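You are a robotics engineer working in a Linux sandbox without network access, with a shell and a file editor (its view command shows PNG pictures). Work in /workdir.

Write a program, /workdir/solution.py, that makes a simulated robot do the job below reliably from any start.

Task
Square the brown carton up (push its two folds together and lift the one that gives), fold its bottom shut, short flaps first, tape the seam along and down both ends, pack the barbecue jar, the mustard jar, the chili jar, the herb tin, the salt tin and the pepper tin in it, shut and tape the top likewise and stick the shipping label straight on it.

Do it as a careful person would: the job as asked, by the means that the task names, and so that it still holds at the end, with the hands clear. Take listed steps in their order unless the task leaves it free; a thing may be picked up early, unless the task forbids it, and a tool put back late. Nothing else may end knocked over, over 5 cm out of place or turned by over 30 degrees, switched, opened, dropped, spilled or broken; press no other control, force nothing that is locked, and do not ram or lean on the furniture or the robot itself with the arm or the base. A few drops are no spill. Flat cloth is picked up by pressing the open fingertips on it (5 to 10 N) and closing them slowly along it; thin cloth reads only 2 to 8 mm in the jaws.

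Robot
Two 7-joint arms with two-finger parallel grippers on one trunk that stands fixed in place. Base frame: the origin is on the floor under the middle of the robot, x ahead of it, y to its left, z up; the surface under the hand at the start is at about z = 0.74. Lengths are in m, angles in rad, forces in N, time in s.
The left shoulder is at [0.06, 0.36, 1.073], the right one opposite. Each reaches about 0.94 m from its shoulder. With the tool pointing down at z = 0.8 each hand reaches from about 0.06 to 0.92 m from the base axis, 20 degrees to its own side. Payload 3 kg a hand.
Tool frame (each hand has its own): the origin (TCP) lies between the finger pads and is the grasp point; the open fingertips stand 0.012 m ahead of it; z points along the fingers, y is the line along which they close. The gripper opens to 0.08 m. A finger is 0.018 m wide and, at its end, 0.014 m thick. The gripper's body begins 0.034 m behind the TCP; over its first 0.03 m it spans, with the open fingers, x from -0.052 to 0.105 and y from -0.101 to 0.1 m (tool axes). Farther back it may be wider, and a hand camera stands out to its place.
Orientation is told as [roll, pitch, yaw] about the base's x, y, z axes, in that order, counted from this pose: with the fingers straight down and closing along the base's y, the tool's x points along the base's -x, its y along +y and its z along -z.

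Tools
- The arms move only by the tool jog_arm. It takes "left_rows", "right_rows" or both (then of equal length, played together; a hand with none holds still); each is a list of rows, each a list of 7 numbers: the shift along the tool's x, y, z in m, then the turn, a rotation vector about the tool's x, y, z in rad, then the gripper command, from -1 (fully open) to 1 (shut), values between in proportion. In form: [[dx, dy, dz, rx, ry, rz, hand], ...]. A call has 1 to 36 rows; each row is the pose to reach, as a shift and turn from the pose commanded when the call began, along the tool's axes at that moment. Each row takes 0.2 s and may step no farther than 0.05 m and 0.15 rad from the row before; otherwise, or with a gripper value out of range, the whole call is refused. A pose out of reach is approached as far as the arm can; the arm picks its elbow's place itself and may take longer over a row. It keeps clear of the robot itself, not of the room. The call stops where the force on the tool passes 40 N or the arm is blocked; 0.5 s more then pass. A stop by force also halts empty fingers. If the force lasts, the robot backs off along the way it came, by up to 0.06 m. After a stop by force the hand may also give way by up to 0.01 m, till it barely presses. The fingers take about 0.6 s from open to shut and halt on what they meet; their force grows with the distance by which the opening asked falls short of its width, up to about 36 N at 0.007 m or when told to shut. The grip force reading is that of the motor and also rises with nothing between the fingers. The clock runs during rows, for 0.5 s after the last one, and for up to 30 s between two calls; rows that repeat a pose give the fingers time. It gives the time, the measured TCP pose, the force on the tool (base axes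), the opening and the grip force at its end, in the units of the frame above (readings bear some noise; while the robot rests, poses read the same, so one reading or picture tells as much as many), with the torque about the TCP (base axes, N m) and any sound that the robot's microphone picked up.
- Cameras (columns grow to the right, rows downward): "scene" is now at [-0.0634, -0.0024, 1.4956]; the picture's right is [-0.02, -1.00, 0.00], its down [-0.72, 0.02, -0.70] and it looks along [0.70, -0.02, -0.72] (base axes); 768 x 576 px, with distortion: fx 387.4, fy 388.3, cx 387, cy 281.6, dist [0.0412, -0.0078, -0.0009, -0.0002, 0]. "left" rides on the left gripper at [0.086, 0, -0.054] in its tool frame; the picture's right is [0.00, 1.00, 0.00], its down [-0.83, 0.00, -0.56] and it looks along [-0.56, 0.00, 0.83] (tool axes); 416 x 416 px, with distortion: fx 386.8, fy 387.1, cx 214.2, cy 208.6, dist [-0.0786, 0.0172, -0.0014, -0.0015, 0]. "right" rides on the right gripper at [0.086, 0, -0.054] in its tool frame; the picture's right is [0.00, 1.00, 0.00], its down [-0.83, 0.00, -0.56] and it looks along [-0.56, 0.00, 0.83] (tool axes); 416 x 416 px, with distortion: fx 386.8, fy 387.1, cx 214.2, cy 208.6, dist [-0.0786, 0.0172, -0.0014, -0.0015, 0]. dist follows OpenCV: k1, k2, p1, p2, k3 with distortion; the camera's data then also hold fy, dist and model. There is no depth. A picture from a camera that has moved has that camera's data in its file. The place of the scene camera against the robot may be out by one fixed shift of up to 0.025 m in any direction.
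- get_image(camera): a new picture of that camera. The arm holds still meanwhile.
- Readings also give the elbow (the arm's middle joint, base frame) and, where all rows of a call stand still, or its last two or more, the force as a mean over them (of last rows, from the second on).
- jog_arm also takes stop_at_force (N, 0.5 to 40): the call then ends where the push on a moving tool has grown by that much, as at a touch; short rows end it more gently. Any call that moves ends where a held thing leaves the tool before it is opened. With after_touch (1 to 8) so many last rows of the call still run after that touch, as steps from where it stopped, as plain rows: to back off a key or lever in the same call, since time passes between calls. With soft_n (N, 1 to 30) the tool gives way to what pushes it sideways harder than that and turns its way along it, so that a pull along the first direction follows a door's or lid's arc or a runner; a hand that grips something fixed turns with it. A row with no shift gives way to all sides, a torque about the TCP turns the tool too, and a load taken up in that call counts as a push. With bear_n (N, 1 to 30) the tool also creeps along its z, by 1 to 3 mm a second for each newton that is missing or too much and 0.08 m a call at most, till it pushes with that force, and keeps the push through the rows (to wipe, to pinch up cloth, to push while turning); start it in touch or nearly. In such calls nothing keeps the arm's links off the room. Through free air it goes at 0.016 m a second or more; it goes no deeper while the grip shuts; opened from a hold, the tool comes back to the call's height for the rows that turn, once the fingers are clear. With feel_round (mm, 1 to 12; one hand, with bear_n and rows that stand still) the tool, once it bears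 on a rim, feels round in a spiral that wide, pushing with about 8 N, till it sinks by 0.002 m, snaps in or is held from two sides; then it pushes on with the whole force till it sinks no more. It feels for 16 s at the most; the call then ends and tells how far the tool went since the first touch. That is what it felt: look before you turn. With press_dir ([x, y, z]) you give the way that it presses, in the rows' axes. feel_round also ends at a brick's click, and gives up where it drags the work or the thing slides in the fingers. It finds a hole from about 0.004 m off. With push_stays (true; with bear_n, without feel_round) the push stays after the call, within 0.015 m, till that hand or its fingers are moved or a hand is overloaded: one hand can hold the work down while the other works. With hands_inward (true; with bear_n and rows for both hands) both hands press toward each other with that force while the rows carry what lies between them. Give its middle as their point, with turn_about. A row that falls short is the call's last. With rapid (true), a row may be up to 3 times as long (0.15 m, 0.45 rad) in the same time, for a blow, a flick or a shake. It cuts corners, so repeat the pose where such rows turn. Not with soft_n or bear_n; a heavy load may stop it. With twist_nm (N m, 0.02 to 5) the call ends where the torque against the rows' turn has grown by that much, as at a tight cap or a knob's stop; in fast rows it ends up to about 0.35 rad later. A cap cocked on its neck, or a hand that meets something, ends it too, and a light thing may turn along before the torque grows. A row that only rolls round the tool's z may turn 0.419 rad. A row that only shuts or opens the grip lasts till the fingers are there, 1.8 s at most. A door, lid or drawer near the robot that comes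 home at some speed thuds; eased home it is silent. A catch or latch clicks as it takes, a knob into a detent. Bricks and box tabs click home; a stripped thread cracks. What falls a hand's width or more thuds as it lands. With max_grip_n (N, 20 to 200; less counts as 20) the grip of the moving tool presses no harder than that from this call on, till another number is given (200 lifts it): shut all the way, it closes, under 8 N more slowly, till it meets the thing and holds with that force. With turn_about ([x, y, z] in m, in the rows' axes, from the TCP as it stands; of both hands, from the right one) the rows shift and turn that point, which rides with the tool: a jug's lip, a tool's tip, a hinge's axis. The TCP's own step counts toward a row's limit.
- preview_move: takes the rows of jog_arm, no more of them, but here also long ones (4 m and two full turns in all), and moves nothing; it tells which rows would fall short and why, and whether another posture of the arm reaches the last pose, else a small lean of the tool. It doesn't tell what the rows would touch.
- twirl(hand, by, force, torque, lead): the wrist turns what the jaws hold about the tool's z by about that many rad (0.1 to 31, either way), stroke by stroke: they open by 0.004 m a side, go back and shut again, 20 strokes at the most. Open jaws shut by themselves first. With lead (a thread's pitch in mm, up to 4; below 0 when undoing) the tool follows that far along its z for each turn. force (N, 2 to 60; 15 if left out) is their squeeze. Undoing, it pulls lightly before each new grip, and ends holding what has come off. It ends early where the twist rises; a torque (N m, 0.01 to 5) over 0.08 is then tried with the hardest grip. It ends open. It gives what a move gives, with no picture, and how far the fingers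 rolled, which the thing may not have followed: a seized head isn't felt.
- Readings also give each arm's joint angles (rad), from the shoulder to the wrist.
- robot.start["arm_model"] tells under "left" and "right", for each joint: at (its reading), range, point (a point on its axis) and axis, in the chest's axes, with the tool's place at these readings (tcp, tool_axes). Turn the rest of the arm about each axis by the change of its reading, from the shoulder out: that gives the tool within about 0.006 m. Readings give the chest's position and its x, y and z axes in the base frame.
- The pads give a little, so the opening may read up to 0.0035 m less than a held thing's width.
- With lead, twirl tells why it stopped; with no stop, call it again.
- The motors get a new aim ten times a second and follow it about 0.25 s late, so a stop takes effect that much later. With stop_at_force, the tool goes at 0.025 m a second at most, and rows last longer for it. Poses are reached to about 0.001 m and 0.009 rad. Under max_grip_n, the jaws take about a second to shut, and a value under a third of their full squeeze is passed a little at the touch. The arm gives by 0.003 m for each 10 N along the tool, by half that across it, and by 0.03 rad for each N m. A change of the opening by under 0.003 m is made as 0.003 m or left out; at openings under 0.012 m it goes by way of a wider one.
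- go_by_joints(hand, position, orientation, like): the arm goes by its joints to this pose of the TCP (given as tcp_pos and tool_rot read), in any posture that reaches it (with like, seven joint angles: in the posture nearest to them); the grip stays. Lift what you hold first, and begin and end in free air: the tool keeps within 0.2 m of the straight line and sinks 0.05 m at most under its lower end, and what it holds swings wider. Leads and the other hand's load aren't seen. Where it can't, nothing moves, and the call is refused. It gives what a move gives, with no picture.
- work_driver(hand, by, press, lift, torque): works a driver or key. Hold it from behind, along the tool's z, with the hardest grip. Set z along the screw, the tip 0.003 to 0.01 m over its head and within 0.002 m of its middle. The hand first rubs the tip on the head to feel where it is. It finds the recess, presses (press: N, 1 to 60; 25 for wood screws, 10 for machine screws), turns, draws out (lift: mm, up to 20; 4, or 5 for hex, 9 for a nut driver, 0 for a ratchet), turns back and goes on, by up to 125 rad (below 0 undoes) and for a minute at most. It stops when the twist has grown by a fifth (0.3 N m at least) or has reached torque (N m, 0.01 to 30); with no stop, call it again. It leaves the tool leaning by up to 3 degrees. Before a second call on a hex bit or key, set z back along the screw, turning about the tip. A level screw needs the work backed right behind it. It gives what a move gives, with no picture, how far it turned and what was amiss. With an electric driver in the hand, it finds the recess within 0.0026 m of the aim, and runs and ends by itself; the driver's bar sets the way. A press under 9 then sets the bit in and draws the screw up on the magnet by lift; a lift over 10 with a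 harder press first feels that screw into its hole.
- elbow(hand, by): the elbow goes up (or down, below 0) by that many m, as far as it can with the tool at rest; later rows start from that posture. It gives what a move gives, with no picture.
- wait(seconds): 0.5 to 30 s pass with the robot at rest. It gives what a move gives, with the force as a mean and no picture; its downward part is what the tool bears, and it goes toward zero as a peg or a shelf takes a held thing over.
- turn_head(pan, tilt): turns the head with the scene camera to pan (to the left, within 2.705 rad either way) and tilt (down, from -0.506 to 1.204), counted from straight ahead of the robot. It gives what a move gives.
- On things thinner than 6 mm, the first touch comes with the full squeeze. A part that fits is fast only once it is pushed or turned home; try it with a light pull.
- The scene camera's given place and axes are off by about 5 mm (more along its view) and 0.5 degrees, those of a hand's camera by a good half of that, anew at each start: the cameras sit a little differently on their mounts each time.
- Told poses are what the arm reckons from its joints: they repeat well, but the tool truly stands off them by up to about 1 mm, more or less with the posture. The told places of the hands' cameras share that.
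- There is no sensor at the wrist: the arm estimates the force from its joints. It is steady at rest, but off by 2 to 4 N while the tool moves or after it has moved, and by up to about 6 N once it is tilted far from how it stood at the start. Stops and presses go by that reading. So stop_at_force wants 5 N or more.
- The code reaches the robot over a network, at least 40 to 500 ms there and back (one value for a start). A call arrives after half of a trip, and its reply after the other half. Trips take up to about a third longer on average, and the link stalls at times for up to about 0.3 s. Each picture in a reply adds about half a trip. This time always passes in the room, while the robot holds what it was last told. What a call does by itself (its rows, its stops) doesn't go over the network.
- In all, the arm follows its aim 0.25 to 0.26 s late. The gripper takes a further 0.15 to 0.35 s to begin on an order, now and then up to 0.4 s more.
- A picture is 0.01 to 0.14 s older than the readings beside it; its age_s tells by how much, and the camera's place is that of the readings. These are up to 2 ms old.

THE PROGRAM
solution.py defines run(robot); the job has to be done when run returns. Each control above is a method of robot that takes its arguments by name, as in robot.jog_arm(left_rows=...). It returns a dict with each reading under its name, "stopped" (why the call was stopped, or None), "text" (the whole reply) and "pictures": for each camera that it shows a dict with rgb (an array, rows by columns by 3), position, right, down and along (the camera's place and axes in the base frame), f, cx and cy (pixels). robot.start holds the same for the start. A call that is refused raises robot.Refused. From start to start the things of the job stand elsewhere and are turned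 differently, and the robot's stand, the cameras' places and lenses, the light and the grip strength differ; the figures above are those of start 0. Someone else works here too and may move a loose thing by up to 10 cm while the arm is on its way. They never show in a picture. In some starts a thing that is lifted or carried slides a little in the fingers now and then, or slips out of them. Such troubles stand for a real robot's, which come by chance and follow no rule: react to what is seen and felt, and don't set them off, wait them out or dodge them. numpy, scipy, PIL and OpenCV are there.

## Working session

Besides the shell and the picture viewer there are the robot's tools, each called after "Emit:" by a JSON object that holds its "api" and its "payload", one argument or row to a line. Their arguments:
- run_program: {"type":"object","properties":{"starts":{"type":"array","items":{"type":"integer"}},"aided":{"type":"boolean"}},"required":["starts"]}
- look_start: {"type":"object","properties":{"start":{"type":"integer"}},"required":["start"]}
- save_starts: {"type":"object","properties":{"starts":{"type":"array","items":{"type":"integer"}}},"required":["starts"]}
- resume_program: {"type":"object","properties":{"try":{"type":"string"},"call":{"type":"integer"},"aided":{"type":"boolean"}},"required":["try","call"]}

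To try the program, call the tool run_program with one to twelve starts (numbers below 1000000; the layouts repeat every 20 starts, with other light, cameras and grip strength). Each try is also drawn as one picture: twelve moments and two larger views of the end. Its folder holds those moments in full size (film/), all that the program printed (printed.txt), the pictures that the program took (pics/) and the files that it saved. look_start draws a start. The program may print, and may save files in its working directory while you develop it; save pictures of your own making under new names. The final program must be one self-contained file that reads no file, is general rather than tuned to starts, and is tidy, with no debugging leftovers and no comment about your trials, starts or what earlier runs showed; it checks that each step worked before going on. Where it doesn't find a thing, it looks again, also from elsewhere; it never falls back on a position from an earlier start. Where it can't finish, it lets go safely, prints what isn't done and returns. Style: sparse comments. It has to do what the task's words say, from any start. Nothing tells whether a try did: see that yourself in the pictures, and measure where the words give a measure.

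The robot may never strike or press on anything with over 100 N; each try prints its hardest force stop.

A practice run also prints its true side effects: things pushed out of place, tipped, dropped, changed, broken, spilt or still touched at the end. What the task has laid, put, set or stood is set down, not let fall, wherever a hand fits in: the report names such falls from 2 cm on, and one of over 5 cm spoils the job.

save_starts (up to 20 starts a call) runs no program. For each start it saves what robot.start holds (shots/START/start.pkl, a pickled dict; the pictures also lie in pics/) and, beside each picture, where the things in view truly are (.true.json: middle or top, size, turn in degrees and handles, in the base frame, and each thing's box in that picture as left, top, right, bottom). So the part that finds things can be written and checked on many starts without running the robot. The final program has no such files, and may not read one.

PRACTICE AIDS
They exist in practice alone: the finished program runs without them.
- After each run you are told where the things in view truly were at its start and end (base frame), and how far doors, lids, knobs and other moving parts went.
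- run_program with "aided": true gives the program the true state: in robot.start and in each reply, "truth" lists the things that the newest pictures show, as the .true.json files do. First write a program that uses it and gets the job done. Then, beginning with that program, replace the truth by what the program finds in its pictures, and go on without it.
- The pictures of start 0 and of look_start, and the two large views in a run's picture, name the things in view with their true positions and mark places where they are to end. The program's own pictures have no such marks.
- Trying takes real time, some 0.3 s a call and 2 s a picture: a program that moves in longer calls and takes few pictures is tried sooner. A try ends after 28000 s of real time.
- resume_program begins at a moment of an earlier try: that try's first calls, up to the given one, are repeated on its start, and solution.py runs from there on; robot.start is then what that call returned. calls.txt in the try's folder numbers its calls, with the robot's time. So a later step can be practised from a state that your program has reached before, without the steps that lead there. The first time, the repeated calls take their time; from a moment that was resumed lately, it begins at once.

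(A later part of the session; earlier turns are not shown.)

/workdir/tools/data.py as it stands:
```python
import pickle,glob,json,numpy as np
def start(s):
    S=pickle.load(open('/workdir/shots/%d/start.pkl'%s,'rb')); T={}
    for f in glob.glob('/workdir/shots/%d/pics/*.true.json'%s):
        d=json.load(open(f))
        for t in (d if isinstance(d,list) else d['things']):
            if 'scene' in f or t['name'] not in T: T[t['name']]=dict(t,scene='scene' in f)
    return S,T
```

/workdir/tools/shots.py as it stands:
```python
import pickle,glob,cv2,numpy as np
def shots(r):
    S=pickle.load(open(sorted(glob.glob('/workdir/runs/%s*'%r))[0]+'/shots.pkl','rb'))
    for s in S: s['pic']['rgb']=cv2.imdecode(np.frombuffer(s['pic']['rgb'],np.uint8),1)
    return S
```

Emit:
{"api": "run_program", "payload": {
  "starts": [24,33,34,36,39,48,50,61,72,75,77,78],
  "aided": true
}}

```text
start 24: the program ran to its end; ended at 1060 s after 607 calls; force stops 0; side effects: none; picture: runs/094_start24/film.png
truly, at the start (base frame, m): brown carton middle [0.585, 0.035, 0.742], turned -90.0 degrees; barbecue jar middle [0.671, 0.405, 0.777], turned -100.0 degrees; brown carton inside top [0.54, 0.035, 0.828], turned -90.0 degrees; mustard jar middle [0.768, 0.135, 0.777], turned 111.0 degrees; chili jar middle [0.772, -0.035, 0.777], turned 102.0 degrees; herb tin middle [0.582, 0.281, 0.769], turned 166.0 degrees; salt tin middle [0.483, 0.392, 0.769], turned 5.0 degrees; pepper tin middle [0.716, 0.299, 0.769], turned 125.0 degrees; shipping label middle [0.66, -0.51, 0.815], turned -90.0 degrees; brown carton back wall middle [0.585, -0.135, 0.752], turned to 178.0 degrees (shut 90.0, open 0.0); brown carton back top flap middle [0.679, -0.135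, 0.752], turned to 0.0 degrees (shut 90.0, open 0.0); red tape gun middle [0.584, -0.361, 0.769], turned 10.0 degrees; brown carton back bottom flap middle [0.491, -0.135, 0.752], turned to 0.0 degrees (shut 90.0, open 0.0); brown carton right bottom flap middle [0.495, -0.17, 0.745], turned to -0.0 degrees (shut 90.0, open 0.0); brown carton left bottom flap middle [0.495, 0.07, 0.749], turned to 0.0 degrees (shut 90.0, open 0.0); brown carton left wall middle [0.585, 0.07, 0.749], turned to 2.0 degrees (shut 90.0, open 0.0)
truly, at the end (base frame, m): brown carton middle [0.5, 0.023, 0.792], turned 28.0 degrees; shipping label middle [0.569, -0.083, 0.845], turned -61.0 degrees
truly, parts that move: brown carton back wall turns from 90 (shut) to 0 (open) degrees: 178 at the start, 47.3 to 178 on the way, 92.3 at the end; brown carton back top flap turns from 90 (shut) to 0 (open) degrees: 0 at the start, -110 to 90.3 on the way, 90.2 at the end; brown carton back bottom flap turns from 90 (shut) to 0 (open) degrees: 0 at the start, -108.9 to 90.3 on the way, 90 at the end; brown carton right bottom flap turns from 90 (shut) to 0 (open) degrees: -0 at the start, -0.2 to 100.9 on the way, 89.7 at the end; brown carton left bottom flap turns from 90 (shut) to 0 (open) degrees: 0 at the start, -0.1 to 100.6 on the way, 89.7 at the end; brown carton left wall turns from 90 (shut) to 0 (open) degrees: 2 at the start, 2 to 132.7 on the way, 87.7 at the end; brown carton front bottom flap turns from 90 (shut) to 0 (open) degrees: 0 at the start, -111.1 to 90.3 on the way, 90 at the end; brown carton left top flap turns from 90 (shut) to 0 (open) degrees: 0 at the start, -123.1 to 102.5 on the way, 89.9 at the end
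END take the hands away

start 33: the program ran to its end; ended at 1267 s after 704 calls; force stops 0; side effects: none; picture: runs/094_start33/film.png
truly, at the start (base frame, m): brown carton middle [0.535, 0.035, 0.742], turned -90.0 degrees; barbecue jar middle [0.431, 0.277, 0.777], turned -120.0 degrees; brown carton inside top [0.49, 0.035, 0.828], turned -90.0 degrees; mustard jar middle [0.53, 0.225, 0.777], turned -69.0 degrees; chili jar middle [0.545, 0.374, 0.777], turned -21.0 degrees; herb tin middle [0.649, 0.406, 0.769], turned 134.0 degrees; salt tin middle [0.711, 0.189, 0.769], turned -16.0 degrees; pepper tin middle [0.705, 0.038, 0.769], turned -180.0 degrees; shipping label middle [0.61, -0.51, 0.815], turned -90.0 degrees; brown carton back wall middle [0.535, -0.135, 0.752], turned to 178.0 degrees (shut 90.0, open 0.0); brown carton back bottom flap middle [0.441, -0.135, 0.752], turned to 0.0 degrees (shut 90.0, open 0.0); brown carton back top flap middle [0.629, -0.135, 0.752], turned to 0.0 degrees (shut 90.0, open 0.0); brown carton left wall middle [0.535, 0.07, 0.749], turned to 2.0 degrees (shut 90.0, open 0.0); brown carton left top flap middle [0.625, 0.07, 0.749], turned to 0.0 degrees (shut 90.0, open 0.0); red tape gun middle [0.534, -0.361, 0.769], turned 10.0 degrees; brown carton left bottom flap middle [0.445, 0.07, 0.749], turned to 0.0 degrees (shut 90.0, open 0.0)
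truly, at the end (base frame, m): brown carton middle [0.471, 0.022, 0.792], turned 32.0 degrees; shipping label middle [0.539, -0.085, 0.845], turned -58.0 degrees
truly, parts that move: brown carton back wall turns from 90 (shut) to 0 (open) degrees: 178 at the start, 47.4 to 178 on the way, 90.5 at the end; brown carton back bottom flap turns from 90 (shut) to 0 (open) degrees: 0 at the start, -109.3 to 90.3 on the way, 90 at the end; brown carton back top flap turns from 90 (shut) to 0 (open) degrees: 0 at the start, -109.7 to 90.3 on the way, 90.2 at the end; brown carton left wall turns from 90 (shut) to 0 (open) degrees: 2 at the start, 2 to 132.6 on the way, 89.5 at the end; brown carton left top flap turns from 90 (shut) to 0 (open) degrees: 0 at the start, -121.9 to 103.2 on the way, 89.9 at the end; brown carton left bottom flap turns from 90 (shut) to 0 (open) degrees: 0 at the start, -0.2 to 100.6 on the way, 89.7 at the end; brown carton front bottom flap turns from 90 (shut) to 0 (open) degrees: 0 at the start, -111.2 to 90.3 on the way, 90 at the end; brown carton front top flap turns from 90 (shut) to 0 (open) degrees: 0 at the start, -112.3 to 90.3 on the way, 90.2 at the end
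pack the herb tin: a move fell short (stopped in row 5 (left hand): the held thing left the tool; the commanded pose is now the measured one)
pack the salt tin: the salt tin has moved
END take the hands away

start 34: the program ran to its end; ended at 1035 s after 648 calls; force stops 0; side effects: none; picture: runs/094_start34/film.png
truly, at the start (base frame, m): brown carton middle [0.585, -0.015, 0.742], turned -90.0 degrees; barbecue jar middle [0.466, 0.218, 0.777], turned 166.0 degrees; brown carton inside top [0.54, -0.015, 0.828], turned -90.0 degrees; mustard jar middle [0.626, 0.269, 0.777], turned -147.0 degrees; chili jar middle [0.675, 0.175, 0.777], turned -60.0 degrees; herb tin middle [0.422, 0.307, 0.769], turned -49.0 degrees; salt tin middle [0.524, 0.304, 0.769], turned -113.0 degrees; pepper tin middle [0.72, 0.274, 0.769], turned -156.0 degrees; shipping label middle [0.66, -0.56, 0.815], turned -90.0 degrees; brown carton back wall middle [0.585, -0.185, 0.752], turned to 178.0 degrees (shut 90.0, open 0.0); brown carton back top flap middle [0.679, -0.185, 0.752], turned to 0.0 degrees (shut 90.0, open 0.0); brown carton back bottom flap middle [0.491, -0.185, 0.752], turned to 0.0 degrees (shut 90.0, open 0.0); brown carton front top flap middle [0.679, -0.015, 0.742], turned to 0.0 degrees (shut 90.0, open 0.0); brown carton left wall middle [0.585, 0.02, 0.749], turned to 2.0 degrees (shut 90.0, open 0.0); brown carton left top flap middle [0.675, 0.02, 0.749], turned to 0.0 degrees (shut 90.0, open 0.0); brown carton right bottom flap middle [0.495, -0.22, 0.745], turned to -0.0 degrees (shut 90.0, open 0.0)
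truly, at the end (base frame, m): brown carton middle [0.497, 0.019, 0.792], turned 30.0 degrees; shipping label middle [0.563, -0.091, 0.845], turned -60.0 degrees
truly, parts that move: brown carton back wall turns from 90 (shut) to 0 (open) degrees: 178 at the start, 46.8 to 178 on the way, 90.8 at the end; brown carton back top flap turns from 90 (shut) to 0 (open) degrees: 0 at the start, -110.4 to 90.3 on the way, 90.2 at the end; brown carton back bottom flap turns from 90 (shut) to 0 (open) degrees: 0 at the start, -110 to 90.3 on the way, 90 at the end; brown carton front top flap turns from 90 (shut) to 0 (open) degrees: 0 at the start, -111.9 to 90.3 on the way, 90.2 at the end; brown carton left wall turns from 90 (shut) to 0 (open) degrees: 2 at the start, 2 to 133.2 on the way, 89.2 at the end; brown carton left top flap turns from 90 (shut) to 0 (open) degrees: 0 at the start, -123 to 101.1 on the way, 89.9 at the end; brown carton right bottom flap turns from 90 (shut) to 0 (open) degrees: -0 at the start, -0 to 100.3 on the way, 89.7 at the end; brown carton left bottom flap turns from 90 (shut) to 0 (open) degrees: 0 at the start, 0 to 101.4 on the way, 89.7 at the end
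clear the work place: the chili jar has moved
END take the hands away

start 36: the program ran to its end; ended at 1464 s after 733 calls; force stops 0; side effects: none; picture: runs/094_start36/film.png
truly, at the start (base frame, m): brown carton middle [0.585, -0.015, 0.742], turned -90.0 degrees; barbecue jar middle [0.68, 0.259, 0.777], turned -135.0 degrees; brown carton inside top [0.54, -0.015, 0.828], turned -90.0 degrees; mustard jar middle [0.775, 0.155, 0.777], turned -39.0 degrees; chili jar middle [0.589, 0.267, 0.777], turned 1.0 degrees; herb tin middle [0.496, 0.214, 0.769], turned -26.0 degrees; salt tin middle [0.514, 0.296, 0.769], turned 142.0 degrees; pepper tin middle [0.594, 0.184, 0.769], turned -19.0 degrees; shipping label middle [0.66, -0.56, 0.815], turned -90.0 degrees; brown carton back top flap middle [0.679, -0.185, 0.752], turned to 0.0 degrees (shut 90.0, open 0.0); brown carton back wall middle [0.585, -0.185, 0.752], turned to 178.0 degrees (shut 90.0, open 0.0); brown carton front top flap middle [0.679, -0.015, 0.742], turned to 0.0 degrees (shut 90.0, open 0.0); brown carton back bottom flap middle [0.491, -0.185, 0.752], turned to 0.0 degrees (shut 90.0, open 0.0); brown carton left top flap middle [0.675, 0.02, 0.749], turned to 0.0 degrees (shut 90.0, open 0.0); brown carton right bottom flap middle [0.495, -0.22, 0.745], turned to -0.0 degrees (shut 90.0, open 0.0); leaflet middle [0.964, -0.1, 0.873], turned -90.0 degrees
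truly, at the end (base frame, m): brown carton middle [0.498, 0.018, 0.792], turned 29.0 degrees; shipping label middle [0.566, -0.089, 0.845], turned -60.0 degrees
truly, parts that move: brown carton back top flap turns from 90 (shut) to 0 (open) degrees: 0 at the start, -110.6 to 90.3 on the way, 90.2 at the end; brown carton back wall turns from 90 (shut) to 0 (open) degrees: 178 at the start, 47 to 178 on the way, 90.5 at the end; brown carton front top flap turns from 90 (shut) to 0 (open) degrees: 0 at the start, -111.7 to 90.3 on the way, 90.2 at the end; brown carton back bottom flap turns from 90 (shut) to 0 (open) degrees: 0 at the start, -109.2 to 90.3 on the way, 90 at the end; brown carton left top flap turns from 90 (shut) to 0 (open) degrees: 0 at the start, -122.2 to 102 on the way, 89.9 at the end; brown carton right bottom flap turns from 90 (shut) to 0 (open) degrees: -0 at the start, -0 to 101.1 on the way, 89.7 at the end; brown carton left bottom flap turns from 90 (shut) to 0 (open) degrees: 0 at the start, -0.3 to 101.6 on the way, 89.7 at the end; brown carton front bottom flap turns from 90 (shut) to 0 (open) degrees: 0 at the start, -110.6 to 90.3 on the way, 90 at the end
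pack the barbecue jar: a move fell short (stopped in row 4 (left hand): the held thing left the tool; the commanded pose is now the measured one)
pack the chili jar: a move fell short (stopped in row 4 (left hand): the held thing left the tool; the commanded pose is now the measured one)
END take the hands away

start 39: the program ran to its end; ended at 174 s after 108 calls; force stops 0; side effects: none; picture: runs/094_start39/film.png
truly, at the start (base frame, m): brown carton middle [0.475, 0.051, 0.742], turned -73.0 degrees; barbecue jar middle [0.658, 0.303, 0.777], turned -168.0 degrees; brown carton inside top [0.432, 0.038, 0.828], turned -73.0 degrees; mustard jar middle [0.5, 0.252, 0.777], turned -99.0 degrees; chili jar middle [0.579, 0.504, 0.777], turned -18.0 degrees; herb tin middle [0.417, 0.287, 0.769], turned 139.0 degrees; salt tin middle [0.698, 0.187, 0.769], turned -164.0 degrees; pepper tin middle [0.74, 0.285, 0.769], turned 152.0 degrees; shipping label middle [0.64, -0.495, 0.815], turned -91.0 degrees; brown carton back top flap middle [0.613, -0.086, 0.752], turned to 0.0 degrees (shut 90.0, open 0.0); brown carton back wall middle [0.524, -0.112, 0.752], turned to 178.0 degrees (shut 90.0, open 0.0); red tape gun middle [0.602, -0.308, 0.769], turned -1.0 degrees; brown carton front top flap middle [0.565, 0.077, 0.742], turned to 0.0 degrees (shut 90.0, open 0.0); brown carton back bottom flap middle [0.434, -0.139, 0.752], turned to 0.0 degrees (shut 90.0, open 0.0); leaflet middle [0.924, 0.056, 0.873], turned -82.0 degrees; brown carton left top flap middle [0.551, 0.11, 0.749], turned to 0.0 degrees (shut 90.0, open 0.0)
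truly, at the end (base frame, m): brown carton middle [0.475, 0.051, 0.742], turned -73.0 degrees; barbecue jar middle [0.656, 0.359, 0.777], turned -171.0 degrees; brown carton inside top [0.432, 0.038, 0.828], turned -73.0 degrees; mustard jar middle [0.513, 0.271, 0.777], turned -77.0 degrees; chili jar middle [0.579, 0.504, 0.777], turned -18.0 degrees; herb tin middle [0.414, 0.358, 0.769], turned 140.0 degrees; salt tin middle [0.698, 0.187, 0.769], turned -164.0 degrees; pepper tin middle [0.74, 0.285, 0.769], turned 152.0 degrees; shipping label middle [0.64, -0.495, 0.815], turned -91.0 degrees; brown carton left top flap middle [0.551, 0.11, 0.749], turned to 0.0 degrees (shut 90.0, open 0.0); brown carton left wall middle [0.465, 0.084, 0.749], turned to 2.0 degrees (shut 90.0, open 0.0); brown carton front top flap middle [0.565, 0.077, 0.742], turned to 0.0 degrees (shut 90.0, open 0.0); brown carton left bottom flap middle [0.379, 0.059, 0.749], turned to 0.0 degrees (shut 90.0, open 0.0); brown carton front bottom flap middle [0.385, 0.024, 0.742], turned to 0.0 degrees (shut 90.0, open 0.0)
truly, parts that move: brown carton back top flap turns from 90 (shut) to 0 (open) degrees: 0 at the start, 0 to 0 on the way, 0 at the end; brown carton back wall turns from 90 (shut) to 0 (open) degrees: 178 at the start, 178 to 178 on the way, 178 at the end; brown carton front top flap turns from 90 (shut) to 0 (open) degrees: 0 at the start, 0 to 0 on the way, 0 at the end; brown carton back bottom flap turns from 90 (shut) to 0 (open) degrees: 0 at the start, 0 to 0 on the way, 0 at the end; brown carton left top flap turns from 90 (shut) to 0 (open) degrees: 0 at the start, 0 to 0 on the way, 0 at the end; brown carton left bottom flap turns from 90 (shut) to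 0 (open) degrees: 0 at the start, 0 to 0 on the way, 0 at the end; brown carton left wall turns from 90 (shut) to 0 (open) degrees: 2 at the start, 2 to 2 on the way, 2 at the end; brown carton front bottom flap turns from 90 (shut) to 0 (open) degrees: 0 at the start, 0 to 0 on the way, 0 at the end
clear the work place: a move fell short (stopped in row 4 (left hand): the held thing left the tool; the commanded pose is now the measured one)
clear the work place: a move fell short (stopped in row 2 (left hand): the held thing left the tool; the commanded pose is now the measured one)
clear the work place: a move fell short (stopped in row 4 (left hand): the held thing left the tool; the commanded pose is now the measured one)
clear the work place: a move fell short (stopped in row 2 (left hand): the force on the tool changed by as much as was asked; the commanded pose now l
FAILED in clear the work place Trouble('gave up')

start 48: the program ran to its end; ended at 1097 s after 694 calls; force stops 0; side effects: none; picture: runs/094_start48/film.png
truly, at the start (base frame, m): barbecue jar middle [0.366, 0.253, 0.777], turned 128.0 degrees; brown carton inside top [0.412, -0.031, 0.828], turned -79.0 degrees; mustard jar middle [0.423, 0.34, 0.777], turned -105.0 degrees; chili jar middle [0.671, -0.009, 0.777], turned 131.0 degrees; herb tin middle [0.561, 0.23, 0.769], turned 112.0 degrees; salt tin middle [0.477, 0.199, 0.769], turned 140.0 degrees; pepper tin middle [0.637, 0.271, 0.769], turned 90.0 degrees; shipping label middle [0.498, -0.589, 0.815], turned -74.0 degrees; brown carton back top flap middle [0.58, -0.171, 0.752], turned to 0.0 degrees (shut 90.0, open 0.0); brown carton back wall middle [0.488, -0.189, 0.752], turned to 178.0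 degrees (shut 90.0, open 0.0); brown carton front top flap middle [0.548, -0.005, 0.742], turned to 0.0 degrees (shut 90.0, open 0.0); brown carton back bottom flap middle [0.396, -0.207, 0.752], turned to 0.0 degrees (shut 90.0, open 0.0); brown carton left top flap middle [0.537, 0.029, 0.749], turned to 0.0 degrees (shut 90.0, open 0.0); brown carton left wall middle [0.449, 0.012, 0.749], turned to 2.0 degrees (shut 90.0, open 0.0); red tape gun middle [0.548, -0.378, 0.769], turned 12.0 degrees; brown carton front bottom flap middle [0.363, -0.041, 0.742], turned to 0.0 degrees (shut 90.0, open 0.0)
truly, at the end (base frame, m): brown carton middle [0.471, 0.023, 0.792], turned 32.0 degrees; shipping label middle [0.541, -0.084, 0.845], turned -57.0 degrees; label feeder middle [0.523, -0.582, 0.777], turned -74.0 degrees
truly, parts that move: brown carton back top flap turns from 90 (shut) to 0 (open) degrees: 0 at the start, -110.4 to 90.3 on the way, 90.2 at the end; brown carton back wall turns from 90 (shut) to 0 (open) degrees: 178 at the start, 46.7 to 178 on the way, 90.9 at the end; brown carton front top flap turns from 90 (shut) to 0 (open) degrees: 0 at the start, -111.9 to 90.3 on the way, 90.2 at the end; brown carton back bottom flap turns from 90 (shut) to 0 (open) degrees: 0 at the start, -109.6 to 90.3 on the way, 90 at the end; brown carton left top flap turns from 90 (shut) to 0 (open) degrees: 0 at the start, -121.7 to 102 on the way, 89.9 at the end; brown carton left wall turns from 90 (shut) to 0 (open) degrees: 2 at the start, 2 to 133.3 on the way, 89.1 at the end; brown carton front bottom flap turns from 90 (shut) to 0 (open) degrees: 0 at the start, -112 to 90.3 on the way, 90 at the end; brown carton left bottom flap turns from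 90 (shut) to 0 (open) degrees: 0 at the start, 0 to 101.5 on the way, 89.7 at the end
clear the work place: a move fell short (stopped in row 12 (left hand): the held thing left the tool; the commanded pose is now the measured one)
END take the hands away

start 50: the program ran to its end; ended at 1161 s after 682 calls; force stops 0; side effects: none; picture: runs/094_start50/film.png
truly, at the start (base frame, m): barbecue jar middle [0.595, 0.448, 0.777], turned 152.0 degrees; brown carton inside top [0.54, 0.085, 0.828], turned -90.0 degrees; mustard jar middle [0.58, 0.275, 0.777], turned -69.0 degrees; chili jar middle [0.697, 0.26, 0.777], turned -79.0 degrees; herb tin middle [0.433, 0.273, 0.769], turned 62.0 degrees; salt tin middle [0.523, 0.354, 0.769], turned -112.0 degrees; pepper tin middle [0.748, 0.397, 0.769], turned 5.0 degrees; shipping label middle [0.66, -0.46, 0.815], turned -90.0 degrees; brown carton back bottom flap middle [0.491, -0.085, 0.752], turned to 0.0 degrees (shut 90.0, open 0.0); brown carton right bottom flap middle [0.495, -0.12, 0.745], turned to -0.0 degrees (shut 90.0, open 0.0); brown carton back wall middle [0.585, -0.085, 0.752], turned to 178.0 degrees (shut 90.0, open 0.0); brown carton front bottom flap middle [0.491, 0.085, 0.742], turned to 0.0 degrees (shut 90.0, open 0.0); brown carton back top flap middle [0.679, -0.085, 0.752], turned to 0.0 degrees (shut 90.0, open 0.0); brown carton left bottom flap middle [0.495, 0.12, 0.749], turned to 0.0 degrees (shut 90.0, open 0.0); brown carton left wall middle [0.585, 0.12, 0.749], turned to 2.0 degrees (shut 90.0, open 0.0); red tape gun middle [0.584, -0.311, 0.769], turned 10.0 degrees
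truly, at the end (base frame, m): brown carton middle [0.501, 0.079, 0.792], turned 27.0 degrees; shipping label middle [0.565, -0.034, 0.845], turned -64.0 degrees
truly, parts that move: brown carton back bottom flap turns from 90 (shut) to 0 (open) degrees: 0 at the start, -110.1 to 90.3 on the way, 90 at the end; brown carton right bottom flap turns from 90 (shut) to 0 (open) degrees: -0 at the start, -0.3 to 101.3 on the way, 89.7 at the end; brown carton back wall turns from 90 (shut) to 0 (open) degrees: 178 at the start, 47.9 to 178 on the way, 90.3 at the end; brown carton front bottom flap turns from 90 (shut) to 0 (open) degrees: 0 at the start, -111.1 to 90.3 on the way, 90 at the end; brown carton back top flap turns from 90 (shut) to 0 (open) degrees: 0 at the start, -109.6 to 90.3 on the way, 90.2 at the end; brown carton left bottom flap turns from 90 (shut) to 0 (open) degrees: 0 at the start, -0.3 to 100.4 on the way, 89.7 at the end; brown carton left wall turns from 90 (shut) to 0 (open) degrees: 2 at the start, 2 to 132.1 on the way, 89.7 at the end; brown carton left top flap turns from 90 (shut) to 0 (open) degrees: 0 at the start, -121.6 to 101.4 on the way, 89.9 at the end
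tape the top: a move fell short (stopped in row 4 (right hand): the held thing left the tool; the commanded pose is now the measured one)
END take the hands away

start 61: the program ran to its end; ended at 1220 s after 692 calls; force stops 0; side effects: none; picture: runs/094_start61/film.png
truly, at the start (base frame, m): brown carton middle [0.57, 0.038, 0.742], turned -84.0 degrees; barbecue jar middle [0.436, 0.185, 0.777], turned 87.0 degrees; brown carton inside top [0.525, 0.034, 0.828], turned -84.0 degrees; mustard jar middle [0.772, 0.131, 0.777], turned 60.0 degrees; chili jar middle [0.611, 0.214, 0.777], turned -107.0 degrees; herb tin middle [0.473, 0.407, 0.769], turned 137.0 degrees; salt tin middle [0.515, 0.24, 0.769], turned 163.0 degrees; pepper tin middle [0.654, 0.359, 0.769], turned 146.0 degrees; shipping label middle [0.626, -0.569, 0.815], turned -99.0 degrees; brown carton back top flap middle [0.679, -0.122, 0.752], turned to 0.0 degrees (shut 90.0, open 0.0); brown carton back wall middle [0.586, -0.131, 0.752], turned to 178.0 degrees (shut 90.0, open 0.0); brown carton back bottom flap middle [0.493, -0.14, 0.752], turned to 0.0 degrees (shut 90.0, open 0.0); brown carton front top flap middle [0.663, 0.047, 0.742], turned to 0.0 degrees (shut 90.0, open 0.0); brown carton left bottom flap middle [0.477, 0.065, 0.749], turned to 0.0 degrees (shut 90.0, open 0.0); brown carton left top flap middle [0.656, 0.082, 0.749], turned to 0.0 degrees (shut 90.0, open 0.0); brown carton left wall middle [0.566, 0.073, 0.749], turned to 2.0 degrees (shut 90.0, open 0.0)
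truly, at the end (base frame, m): brown carton middle [0.498, 0.028, 0.792], turned 29.0 degrees; shipping label middle [0.563, -0.081, 0.845], turned -61.0 degrees
truly, parts that move: brown carton back top flap turns from 90 (shut) to 0 (open) degrees: 0 at the start, -110.5 to 90.3 on the way, 90.2 at the end; brown carton back wall turns from 90 (shut) to 0 (open) degrees: 178 at the start, 47.2 to 178 on the way, 92.3 at the end; brown carton back bottom flap turns from 90 (shut) to 0 (open) degrees: 0 at the start, -108.9 to 90.3 on the way, 90 at the end; brown carton front top flap turns from 90 (shut) to 0 (open) degrees: 0 at the start, -111.8 to 90.3 on the way, 90.2 at the end; brown carton left bottom flap turns from 90 (shut) to 0 (open) degrees: 0 at the start, -0.3 to 102.8 on the way, 89.7 at the end; brown carton left top flap turns from 90 (shut) to 0 (open) degrees: 0 at the start, -121.9 to 102 on the way, 89.9 at the end; brown carton left wall turns from 90 (shut) to 0 (open) degrees: 2 at the start, 2 to 132.8 on the way, 87.7 at the end; brown carton front bottom flap turns from 90 (shut) to 0 (open) degrees: 0 at the start, -111.9 to 90.3 on the way, 90 at the end
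pack the chili jar: the chili jar has moved
END take the hands away

start 72: the program ran to its end; ended at 1174 s after 739 calls; force stops 0; side effects: none; picture: runs/094_start72/film.png
truly, at the start (base frame, m): brown carton middle [0.478, -0.029, 0.742], turned -83.0 degrees; barbecue jar middle [0.399, 0.165, 0.777], turned -96.0 degrees; brown carton inside top [0.434, -0.035, 0.828], turned -83.0 degrees; mustard jar middle [0.573, 0.185, 0.777], turned 144.0 degrees; chili jar middle [0.7, 0.163, 0.777], turned 31.0 degrees; herb tin middle [0.477, 0.249, 0.769], turned -91.0 degrees; salt tin middle [0.397, 0.329, 0.769], turned -130.0 degrees; pepper tin middle [0.691, 0.295, 0.769], turned 125.0 degrees; shipping label middle [0.642, -0.609, 0.815], turned -66.0 degrees; brown carton back top flap middle [0.594, -0.185, 0.752], turned to 0.0 degrees (shut 90.0, open 0.0); brown carton back wall middle [0.5, -0.198, 0.752], turned to 178.0 degrees (shut 90.0, open 0.0); brown carton left wall middle [0.474, 0.006, 0.749], turned to 2.0 degrees (shut 90.0, open 0.0); red tape gun middle [0.589, -0.385, 0.769], turned 1.0 degrees; brown carton left top flap middle [0.563, 0.017, 0.749], turned to 0.0 degrees (shut 90.0, open 0.0); brown carton back bottom flap middle [0.407, -0.21, 0.752], turned to 0.0 degrees (shut 90.0, open 0.0); brown carton left bottom flap middle [0.385, -0.006, 0.749], turned to 0.0 degrees (shut 90.0, open 0.0)
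truly, at the end (base frame, m): brown carton middle [0.463, 0.019, 0.792], turned 31.0 degrees; shipping label middle [0.536, -0.087, 0.845], turned -58.0 degrees
truly, parts that move: brown carton back top flap turns from 90 (shut) to 0 (open) degrees: 0 at the start, -109.7 to 90.3 on the way, 90.2 at the end; brown carton back wall turns from 90 (shut) to 0 (open) degrees: 178 at the start, 48.1 to 178 on the way, 92.3 at the end; brown carton left wall turns from 90 (shut) to 0 (open) degrees: 2 at the start, 2 to 131.9 on the way, 87.7 at the end; brown carton left top flap turns from 90 (shut) to 0 (open) degrees: 0 at the start, -122.8 to 102.7 on the way, 89.9 at the end; brown carton back bottom flap turns from 90 (shut) to 0 (open) degrees: 0 at the start, -109.6 to 90.3 on the way, 90 at the end; brown carton left bottom flap turns from 90 (shut) to 0 (open) degrees: 0 at the start, 0 to 100.9 on the way, 89.7 at the end; brown carton front top flap turns from 90 (shut) to 0 (open) degrees: 0 at the start, -111.2 to 90.3 on the way, 90.2 at the end; brown carton front bottom flap turns from 90 (shut) to 0 (open) degrees: 0 at the start, -111.5 to 90.3 on the way, 90 at the end
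pack the pepper tin: a move fell short (stopped in row 4 (left hand): the held thing left the tool; the commanded pose is now the measured one)
tape the top: a move fell short (stopped in row 7 (right hand): the held thing left the tool; the commanded pose is now the measured one)
END take the hands away

start 75: the program ran to its end; ended at 1149 s after 704 calls; force stops 0; side effects: none; picture: runs/094_start75/film.png
truly, at the start (base frame, m): brown carton middle [0.45, 0.113, 0.742], turned -84.0 degrees; barbecue jar middle [0.386, 0.314, 0.777], turned 117.0 degrees; brown carton inside top [0.406, 0.108, 0.828], turned -84.0 degrees; mustard jar middle [0.488, 0.381, 0.777], turned -77.0 degrees; chili jar middle [0.571, 0.316, 0.777], turned -29.0 degrees; herb tin middle [0.531, 0.475, 0.769], turned 168.0 degrees; salt tin middle [0.379, 0.494, 0.769], turned 159.0 degrees; pepper tin middle [0.655, 0.199, 0.769], turned 164.0 degrees; shipping label middle [0.54, -0.457, 0.815], turned -98.0 degrees; brown carton back top flap middle [0.56, -0.047, 0.752], turned to 0.0 degrees (shut 90.0, open 0.0); brown carton back wall middle [0.467, -0.056, 0.752], turned to 178.0 degrees (shut 90.0, open 0.0); brown carton front top flap middle [0.543, 0.122, 0.742], turned to 0.0 degrees (shut 90.0, open 0.0); brown carton back bottom flap middle [0.374, -0.066, 0.752], turned to 0.0 degrees (shut 90.0, open 0.0); brown carton left top flap middle [0.536, 0.157, 0.749], turned to 0.0 degrees (shut 90.0, open 0.0); brown carton left wall middle [0.447, 0.148, 0.749], turned to 2.0 degrees (shut 90.0, open 0.0); red tape gun middle [0.553, -0.244, 0.769], turned 13.0 degrees
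truly, at the end (base frame, m): brown carton middle [0.473, 0.094, 0.792], turned 30.0 degrees; shipping label middle [0.544, -0.008, 0.845], turned -59.0 degrees; label feeder middle [0.566, -0.461, 0.777], turned -98.0 degrees
truly, parts that move: brown carton back top flap turns from 90 (shut) to 0 (open) degrees: 0 at the start, -110.2 to 90.3 on the way, 90.2 at the end; brown carton back wall turns from 90 (shut) to 0 (open) degrees: 178 at the start, 48.5 to 178 on the way, 91 at the end; brown carton front top flap turns from 90 (shut) to 0 (open) degrees: 0 at the start, -111.3 to 90.3 on the way, 90.2 at the end; brown carton back bottom flap turns from 90 (shut) to 0 (open) degrees: 0 at the start, -108.8 to 90.3 on the way, 90 at the end; brown carton left top flap turns from 90 (shut) to 0 (open) degrees: 0 at the start, -121.8 to 102.5 on the way, 89.9 at the end; brown carton left wall turns from 90 (shut) to 0 (open) degrees: 2 at the start, 2 to 131.5 on the way, 89 at the end; brown carton left bottom flap turns from 90 (shut) to 0 (open) degrees: 0 at the start, -0.1 to 100.3 on the way, 89.7 at the end; brown carton front bottom flap turns from 90 (shut) to 0 (open) degrees: 0 at the start, -111.1 to 90.3 on the way, 90 at the end
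pack the pepper tin: the pepper tin has moved
END take the hands away

start 77: the program ran to its end; ended at 1326 s after 825 calls; force stops 2, the hardest at 40 N; side effects: none; picture: runs/094_start77/film.png
truly, at the start (base frame, m): brown carton middle [0.473, 0.074, 0.742], turned -98.0 degrees; barbecue jar middle [0.317, 0.351, 0.777], turned 178.0 degrees; brown carton inside top [0.429, 0.08, 0.828], turned -98.0 degrees; mustard jar middle [0.712, 0.281, 0.777], turned 137.0 degrees; chili jar middle [0.403, 0.285, 0.777], turned -18.0 degrees; herb tin middle [0.479, 0.374, 0.769], turned 121.0 degrees; salt tin middle [0.59, 0.377, 0.769], turned 112.0 degrees; pepper tin middle [0.516, 0.26, 0.769], turned -6.0 degrees; shipping label middle [0.524, -0.514, 0.815], turned -52.0 degrees; brown carton back wall middle [0.45, -0.094, 0.752], turned to 178.0 degrees (shut 90.0, open 0.0); brown carton back top flap middle [0.543, -0.107, 0.752], turned to 0.0 degrees (shut 90.0, open 0.0); brown carton back bottom flap middle [0.357, -0.082, 0.752], turned to 0.0 degrees (shut 90.0, open 0.0); brown carton front top flap middle [0.566, 0.061, 0.742], turned to 0.0 degrees (shut 90.0, open 0.0); brown carton left wall middle [0.478, 0.109, 0.749], turned to 2.0 degrees (shut 90.0, open 0.0); brown carton left top flap middle [0.567, 0.096, 0.749], turned to 0.0 degrees (shut 90.0, open 0.0); brown carton front bottom flap middle [0.38, 0.087, 0.742], turned to 0.0 degrees (shut 90.0, open 0.0)
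truly, at the end (base frame, m): brown carton middle [0.48, 0.065, 0.792], turned 31.0 degrees; shipping label middle [0.551, -0.035, 0.845], turned -59.0 degrees; label feeder middle [0.545, -0.498, 0.777], turned -52.0 degrees
truly, parts that move: brown carton back wall turns from 90 (shut) to 0 (open) degrees: 178 at the start, 47.5 to 178 on the way, 92.1 at the end; brown carton back top flap turns from 90 (shut) to 0 (open) degrees: 0 at the start, -110.9 to 90.3 on the way, 90.2 at the end; brown carton back bottom flap turns from 90 (shut) to 0 (open) degrees: 0 at the start, -109.7 to 90.3 on the way, 90 at the end; brown carton front top flap turns from 90 (shut) to 0 (open) degrees: 0 at the start, -111.4 to 90.3 on the way, 90.2 at the end; brown carton left wall turns from 90 (shut) to 0 (open) degrees: 2 at the start, 2 to 132.5 on the way, 87.9 at the end; brown carton left top flap turns from 90 (shut) to 0 (open) degrees: 0 at the start, -121.9 to 102.1 on the way, 89.9 at the end; brown carton front bottom flap turns from 90 (shut) to 0 (open) degrees: 0 at the start, -111.5 to 90.3 on the way, 90 at the end; brown carton left bottom flap turns from 90 (shut) to 0 (open) degrees: 0 at the start, 0 to 102 on the way, 89.7 at the end
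clear the work place: a move fell short (stopped in row 4 (left hand): the held thing left the tool; the commanded pose is now the measured one)
tape the bottom: a move fell short (stopped in row 4 (right hand): the held thing left the tool; the commanded pose is now the measured one)
tape the top: a move fell short (stopped in row 13 (right hand): the held thing left the tool; the commanded pose is now the measured one)
tape the top: a move fell short (stopped in row 2 (right hand): the force on the tool passed its limit at 40 N (the readings are from after the stop);
tape the top: a move fell short (stopped in row 3 (right hand): the force on the tool passed its limit at 40 N (the readings are from after the stop);
END take the hands away

start 78: the program ran to its end; ended at 1094 s after 657 calls; force stops 0; side effects: none; picture: runs/094_start78/film.png
truly, at the start (base frame, m): barbecue jar middle [0.471, 0.29, 0.777], turned 82.0 degrees; brown carton inside top [0.44, 0.135, 0.828], turned -90.0 degrees; mustard jar middle [0.656, 0.334, 0.777], turned 21.0 degrees; chili jar middle [0.376, 0.293, 0.777], turned -163.0 degrees; herb tin middle [0.318, 0.417, 0.769], turned 98.0 degrees; salt tin middle [0.459, 0.506, 0.769], turned 30.0 degrees; pepper tin middle [0.622, 0.474, 0.769], turned 116.0 degrees; shipping label middle [0.56, -0.41, 0.815], turned -90.0 degrees; brown carton back top flap middle [0.579, -0.035, 0.752], turned to 0.0 degrees (shut 90.0, open 0.0); leaflet middle [0.864, 0.05, 0.873], turned -90.0 degrees; brown carton back wall middle [0.485, -0.035, 0.752], turned to 178.0 degrees (shut 90.0, open 0.0); brown carton front top flap middle [0.579, 0.135, 0.742], turned to 0.0 degrees (shut 90.0, open 0.0);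 brown carton left top flap middle [0.575, 0.17, 0.749], turned to 0.0 degrees (shut 90.0, open 0.0); red tape gun middle [0.484, -0.261, 0.769], turned 10.0 degrees; brown carton back bottom flap middle [0.391, -0.035, 0.752], turned to 0.0 degrees (shut 90.0, open 0.0); brown carton left wall middle [0.485, 0.17, 0.749], turned to 2.0 degrees (shut 90.0, open 0.0)
truly, at the end (base frame, m): brown carton middle [0.473, 0.094, 0.792], turned 30.0 degrees; shipping label middle [0.541, -0.017, 0.845], turned -60.0 degrees
truly, parts that move: brown carton back top flap turns from 90 (shut) to 0 (open) degrees: 0 at the start, -110.5 to 90.3 on the way, 90.2 at the end; brown carton back wall turns from 90 (shut) to 0 (open) degrees: 178 at the start, 47.9 to 178 on the way, 92.3 at the end; brown carton front top flap turns from 90 (shut) to 0 (open) degrees: 0 at the start, -111.8 to 90.3 on the way, 90.2 at the end; brown carton left top flap turns from 90 (shut) to 0 (open) degrees: 0 at the start, -121.6 to 102.4 on the way, 89.9 at the end; brown carton back bottom flap turns from 90 (shut) to 0 (open) degrees: 0 at the start, -108.1 to 90.3 on the way, 90 at the end; brown carton left wall turns from 90 (shut) to 0 (open) degrees: 2 at the start, 2 to 132.1 on the way, 87.7 at the end; brown carton left bottom flap turns from 90 (shut) to 0 (open) degrees: 0 at the start, 0 to 101.1 on the way, 89.7 at the end; brown carton front bottom flap turns from 90 (shut) to 0 (open) degrees: 0 at the start, -112.6 to 90.3 on the way, 90 at the end
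END take the hands away
```

```bash
cd /workdir && grep -E "see (fallen_)?item|!!|take:|set_aside:[0-9]+ |>> " runs/094_start39/log.txt | sed -E 's/ +/ /g; s/q\[[^]]*\]//; s/L[01]\.[0-9]+ //; s/ [0-9]+ [0-9.]+ [a-z_:>0-9]*>([a-z_]+):[0-9]+ /\1 /' | cut -c1-125 | tail -42
```

```text
 see item mustard jar [0.496 0.25 0. ] 0.79 err 4 mm 0.0 deg 
 see item chili jar [0.575 0.5 0. ] 0.71 err 5 mm 0.0 deg 
 see item herb tin [0.414 0.286 0. ] 0.75 err 2 mm 0.0 deg 
 see item salt tin [0.695 0.186 0. ] 0.75 err 2 mm 0.0 deg 
 see item pepper tin [0.737 0.284 0. ] 0.79 err 3 mm 0.0 deg 
 see item pepper tin [0.739 0.285 0. ] 0.67 err 1 mm 0.0 deg 
 see item salt tin [0.697 0.187 0. ] 0.62 err 1 mm 0.0 deg 
 see item barbecue jar [0.657 0.303 0. ] 0.75 err 0 mm 0.0 deg 
 see item barbecue jar [0.657 0.304 0. ] 0.69 err 1 mm 0.0 deg 
take | l [0.658 0.303 0.809] F[-1 0 0] w0.0759 
take | l [0.658 0.303 0.809] F[0 0 0] w0.0503 
set_aside | l [0.653 0.359 0.899] F[-1 0 -3] w0.0485 
set_down | l [0.654 0.359 0.812] F[-1 0 -2] w0.0485  >> stopped in row 8 (left hand): the force on the tool changed by as muc
 see item mustard jar [0.499 0.252 0. ] 0.76 err 0 mm 0.0 deg 
 see item herb tin [0.416 0.288 0. ] 0.76 err 1 mm 0.0 deg 
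 see item herb tin [0.416 0.287 0. ] 0.55 err 0 mm 0.0 deg 
take | l [0.416 0.288 0.793] F[0 0 0] w0.0762 
take | l [0.416 0.287 0.793] F[-1 0 0] w0.0488 
set_aside | l [0.413 0.359 0.883] F[-1 -1 -1] w0.0488 
set_down | l [0.414 0.358 0.793] F[-1 0 0] w0.0488  >> stopped in row 8 (left hand): the force on the tool changed by as much
 see item mustard jar [0.499 0.252 0. ] 1.00 err 0 mm 0.0 deg 
 see item mustard jar [0.499 0.252 0. ] 0.77 err 0 mm 0.0 deg 
take | l [0.499 0.253 0.808] F[-1 0 0] w0.0759 
take | l [0.499 0.253 0.809] F[-1 0 1] w0.0503 
set_aside | l [0.499 0.253 0.898] F[ 0 1 -1] w0.0348  >> stopped in row 4 (left hand): the held thing left the tool; the comm
!! clear the work place: a move fell short (stopped in row 4 (left hand): the held thing left the tool; the commanded pose is
 see fallen_item mustard jar [ 0.515 0.251 181.596] S0.31 0.31 err 13 mm 1.6 deg BAD 90 | {'centre': [0.501, 0.252, 0.777], '
take | l [0.515 0.229 0.765] F[-1 0 -1] w0.0799 
take | l [0.515 0.23 0.765] F[-1 0 -1] w0.0022  >> stopped in row 2 (left hand): the held thing left the tool; the commanded 
!! clear the work place: a move fell short (stopped in row 2 (left hand): the held thing left the tool; the commanded pose is
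 see fallen_item mustard jar [0.514 0.273 0.528] S0.23 0.21 err 1 mm 0.5 deg 0 | {'centre': [0.516, 0.272, 0.777], 'tilt': 0,
 see item salt tin [0.698 0.186 0. ] 0.52 err 1 mm 0.0 deg 
 see item mustard jar [0.515 0.272 0. ] 1.00 err 1 mm 0.0 deg 
 see item mustard jar [0.515 0.272 0. ] 0.77 err 1 mm 0.0 deg 
take | l [0.515 0.272 0.809] F[0 1 0] w0.0759 
take | l [0.515 0.272 0.809] F[0 0 0] w0.0500 
set_aside | l [0.515 0.273 0.899] F[-2 0 -2] w0.0000  >> stopped in row 4 (left hand): the held thing left the tool; the comm
!! clear the work place: a move fell short (stopped in row 4 (left hand): the held thing left the tool; the commanded pose is
 see fallen_item mustard jar [ 0.521 0.27 194.17 ] S0.27 0.27 err 7 mm 14.2 deg BAD 90 | {'centre': [0.513, 0.271, 0.777], 't
take | l [0.521 0.27 0.78 ] F[-2 1 0] w0.0795  >> stopped in row 2 (left hand): the force on the tool changed by as much as w
!! clear the work place: a move fell short (stopped in row 2 (left hand): the force on the tool changed by as much as was ask
!! FAILED in clear the work place Trouble('gave up')
```

```bash
cd /workdir && awk '/stopped in row 13/{f=1} f' runs/094_start77/log.txt | grep -E "see .*gun|!!|>> |_gun:[0-9]+ " | sed -E 's/ +/ /g; s/q\[[^]]*\]//; s/L[01]\.[0-9]+ //; s/ [0-9]+ [0-9.]+ [a-z_:>0-9]*>([a-z_]+):[0-9]+ /\1 /' | cut -c1-150 | head -48
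```

```text
return_gun | r [ 0.531 -0.299 0.949] F[ 1 -2 -1] w0.0000  >> heard: thud >> stopped in row 13 (right hand): the held thing left the tool; the commande
!! tape the top: a move fell short (stopped in row 13 (right hand): the held thing left the tool; the commanded pose is now the measured one)
 see dropped_gun [ 0.46 -0.306 34.979] S0.47 0.18 err 3 mm -2.0 deg 180 | {'centre': [0.495, -0.301, 0.767], 'yaw': 37.0, 'tilt': 176, 'call': 661}
 see dropped_gun [ 0.461 -0.306 34.878] S0.51 0.14 err 4 mm -2.1 deg 180 | {'centre': [0.495, -0.301, 0.767], 'yaw': 37.0, 'tilt': 176, 'call': 664}
touch_gun | r [ 0.516 -0.268 1.039] F[ 0 -2 0] w0.0103 
touch_gun | r [ 0.516 -0.267 1.04 ] F[ 0 -3 -1] w0.0103 
touch_gun | r [ 0.517 -0.266 0.822] F[ 1 -1 0] w0.0103 
touch_gun | r [ 0.518 -0.266 0.811] F[ 0 -1 0] w0.0104  >> stopped in row 6 (right hand): the force on the tool changed by as much as was asked; the c
touch_gun | r [ 0.519 -0.266 0.81 ] F[ 2 2 11] w0.0100 
drag_gun | r [ 0.525 -0.267 0.81 ] F[ 1 -2 0] w0.0103  >> stopped in row 2 (right hand): the force on the tool passed its limit at 40 N (the readings 
!! tape the top: a move fell short (stopped in row 2 (right hand): the force on the tool passed its limit at 40 N (the readings are from after the sto
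 see dropped_gun [ 0.464 -0.307 34.804] S0.52 0.12 err 4 mm -2.2 deg 180 | {'centre': [0.498, -0.302, 0.767], 'yaw': 37.0, 'tilt': 176, 'call': 685}
touch_gun | r [ 0.518 -0.266 1.041] F[ 0 -1 0] w0.0092 
touch_gun | r [ 0.52 -0.269 1.04 ] F[ 0 -2 -1] w0.0092 
touch_gun | r [ 0.52 -0.268 0.821] F[ 0 -1 0] w0.0092 
touch_gun | r [ 0.521 -0.268 0.811] F[0 0 1] w0.0093  >> stopped in row 5 (right hand): the force on the tool changed by as much as was asked; the com
touch_gun | r [ 0.522 -0.268 0.81 ] F[ 2 1 11] w0.0088 
drag_gun | r [ 0.55 -0.268 0.81 ] F[-6 -2 14] w0.0091 
 see dropped_gun [ 0.489 -0.308 34.566] S0.55 0.13 err 5 mm -2.4 deg BAD 180 | {'centre': [0.523, -0.303, 0.767], 'yaw': 37.0, 'tilt': 176, 'call': 69
touch_gun | r [ 0.545 -0.269 1.039] F[-1 -2 -1] w0.0092 
touch_gun | r [ 0.545 -0.269 1.04 ] F[-1 -2 -1] w0.0092 
touch_gun | r [ 0.543 -0.269 0.821] F[-1 -1 0] w0.0092 
touch_gun | r [ 0.545 -0.268 0.811] F[ 1 -1 1] w0.0093  >> stopped in row 5 (right hand): the force on the tool changed by as much as was asked; the c
touch_gun | r [ 0.546 -0.268 0.81 ] F[ 2 1 11] w0.0090 
drag_gun | r [ 0.553 -0.27 0.81 ] F[ 0 -2 0] w0.0092  >> stopped in row 3 (right hand): the force on the tool passed its limit at 40 N (the readings a
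!! tape the top: a move fell short (stopped in row 3 (right hand): the force on the tool passed its limit at 40 N (the readings are from after the sto
 see dropped_gun [ 0.493 -0.31 34.48 ] S0.53 0.12 err 5 mm -2.5 deg BAD 180 | {'centre': [0.527, -0.305, 0.767], 'yaw': 37.0, 'tilt': 176, 'call': 716
touch_gun | r [ 0.549 -0.27 1.04 ] F[ 0 -1 0] w0.0099 
touch_gun | r [ 0.549 -0.271 1.04 ] F[ 0 -2 0] w0.0099 
touch_gun | r [ 0.549 -0.271 1.04 ] F[ 0 -2 1] w0.0099 
touch_gun | r [ 0.549 -0.272 0.821] F[-1 -2 0] w0.0099 
touch_gun | r [ 0.55 -0.271 0.811] F[1 0 2] w0.0102  >> stopped in row 5 (right hand): the force on the tool changed by as much as was asked; the comm
touch_gun | r [ 0.55 -0.272 0.81 ] F[-2 -3 13] w0.0100 
drag_gun | r [ 0.58 -0.244 0.81 ] F[-3 -5 13] w0.0104 
 see dropped_gun [ 0.518 -0.283 34.194] S0.53 0.11 err 3 mm -1.8 deg 180 | {'centre': [0.552, -0.279, 0.767], 'yaw': 36.0, 'tilt': 176, 'call': 727}
hang_gun | r [ 0.433 -0.34 1.01 ] F[ 0 -2 0] w0.0497 
hang_gun | r [ 0.433 -0.342 1.011] F[ 0 -2 0] w0.0497 
hang_gun | r [ 0.433 -0.342 0.801] F[ 1 -2 0] w0.0497 
hang_gun | r [ 0.433 -0.342 0.761] F[ 0 -2 -1] w0.0497 
hang_gun | r [ 0.433 -0.341 0.76 ] F[ 0 0 -2] w0.0221 
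hang_gun | r [ 0.433 -0.341 1.12 ] F[ 0 -3 -6] w0.0220 
hang_gun | r [ 0.635 -0.295 1.12 ] F[ 0 -2 -4] w0.0220 
hang_gun | r [ 0.634 -0.294 1.12 ] F[ 0 -2 -5] w0.0220 
hang_gun | r [ 0.634 -0.295 1.12 ] F[ 0 -3 -5] w0.0220 
hang_gun | r [ 0.634 -0.294 1.049] F[ 2 -1 -5] w0.0220 
hang_gun | r [ 0.635 -0.295 1.012] F[ 1 -2 -3] w0.0220  >> stopped in row 11 (right hand): the force on the tool changed by as much as was asked; the 
hang_gun | r [ 0.429 -0.312 0.772] F[ 1 -2 -2] w0.0220 
hang_gun | r [ 0.429 -0.311 0.772] F[ 2 -2 0] w0.0500 
```

```bash
cd /workdir && cat tools/vis.py | head -60; cat tools/fallen.py
```

```text
"""offline helpers: the program's namespace and true models"""
import sys,glob,pickle; sys.path.insert(0,'/workdir/tools')
from shots import *
from data import start
from PIL import Image
exec(''.join(open(f).read() for f in sorted(glob.glob('/workdir/src/[0-9]*.py')) if 'dev' not in f and '90_' not in f))
np.set_printoptions(precision=3,suppress=True,linewidth=200)
def T(s): return {t['name']:t for t in s['truth'] or []}
def grid(ims,n=5,size=312,out='v/a.png'):
    ims=[cv2.resize(i,(size,int(size*i.shape[0]/i.shape[1])),interpolation=cv2.INTER_AREA) for i in ims]
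    ims+=[np.zeros_like(ims[0])]*(-len(ims)%n)
    Image.fromarray(np.vstack([np.hstack(ims[k:k+n]) for k in range(0,len(ims),n)])).save('/workdir/'+out)
from functools import partial
FING=lattice(both(.012),(-.001,.03),(-.03,.013))
def pose(g,h):
    rd=g['read']; return np.array(rd[h+'_tcp_pos']),Rotation.from_euler("xyz", rd[h+"_tool_rot"]).as_matrix()@TOOL_DOWN,rd[h+'_grip_width']
def calib(S):
    W={};SH={h:[] for h in HANDS}
    for g in S:
        h=g['cam']; W.setdefault(h,whiteness(g['pic']['rgb']))
        if h!='scene' and pose(g,h)[2]>0.074:
            v=View(g['pic'],W[h],np.zeros(3)); parts=finger_shape(*pose(g,h),PAD_OUTLINE)
            q,sh=fit([v],'dark',lambda *t:[p-np.array(t)@v.axes for p in parts],(0,0,0),(.004,.004,.006)); SH[h].append([*q,sh])
    return W,{h:np.array(a) for h,a in SH.items()}
def draw(v,P,col='card, tape'):
    im=(np.clip(v.rgb*200,0,255)).astype(np.uint8); im[...,2]=np.maximum(im[...,2]*.6,v.layer(col)*160); im[v.seen==0]//=2
    mix,n=v.outline(P)
    for p in mix@v.project(np.vstack(P)): cv2.circle(im,tuple(int(a) for a in p.round()),1,(0,255,0),-1)
    return im
RUNS=['053_start0','053_start4','053_start6','053_start9','047_start11']
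def groups(r):
    S=shots(r); W,SH=calib(S); C={h:np.median(a[a[:,3]>=np.median(a[:,3]),:3],0) for h,a in SH.items()}; k=0
    while k<len(S):
        s=S[k]; grp=[s]
        if k+1<len(S) and S[k+1].get('what')==s.get('what') and S[k+1]['call']==s['call']+1: grp.append(S[k+1])
        k+=len(grp); t={}
        for g in grp: t.update(T(g))
        if s['cam']=='scene' or 'what' not in s: continue
        yield s,t,[View(g['pic'],W[g['cam']],C[g['cam']],finger_shape(*pose(g,g['cam']),FING)) for g in grp]
def views_of(S,calls):
    out=[]
    for g in S:
        if g['call'] in calls:
            h=g['cam']; src=next((k for k in S if k['call']>=g['call'] and 'shifts' in k),None)
            sh=sorted(src['shifts'][h]); sh=np.median(sh[len(sh)//2:] or [(0,0,0,0)],0)[1:]
            out.append(View(g['pic'],src['white'].get(h,whiteness(g['pic']['rgb'])),sh,finger_shape(*pose(g,h),FING) if h!='scene' else ()))
    return out
import sys; sys.path.insert(0,'/workdir/tools')
from vis import *
E=Eyes.__new__(Eyes); ims=[]
for r in sys.argv[1:]:
    S=shots(r)
    for g in S:
        if g.get('what') not in ('lying','fallen_item'): continue
        for name in (ITEMS if g['guess']=='all' else [g['guess']]):
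            t=T(g).get(name)
            if not t: continue
            V=views_of(S,[g['call']]); c=t['centre']
            f=E.fallen_item(V,name,lattice(about(c[0],0.1,0.005),about(c[1],0.1,0.005)))
            sg='' if not(f and f.roll) else '%.2f/%.2f'%(E.lid_signs(V[0],name,f,1),E.lid_signs(V[0],name,f,-1))
            d=sorted(E.debug,reverse=True)
            print(r[-2:],g['cam'][0],name[:4],'tilt',t['tilt'],'->',None if not f else (f.roll,round(wrapped(f.heading)),round(1000*f.gap(Place(*c[:2])))),sg,'stand',E.debug[0][0],'lie',max(E.debug[1:])[0])
```

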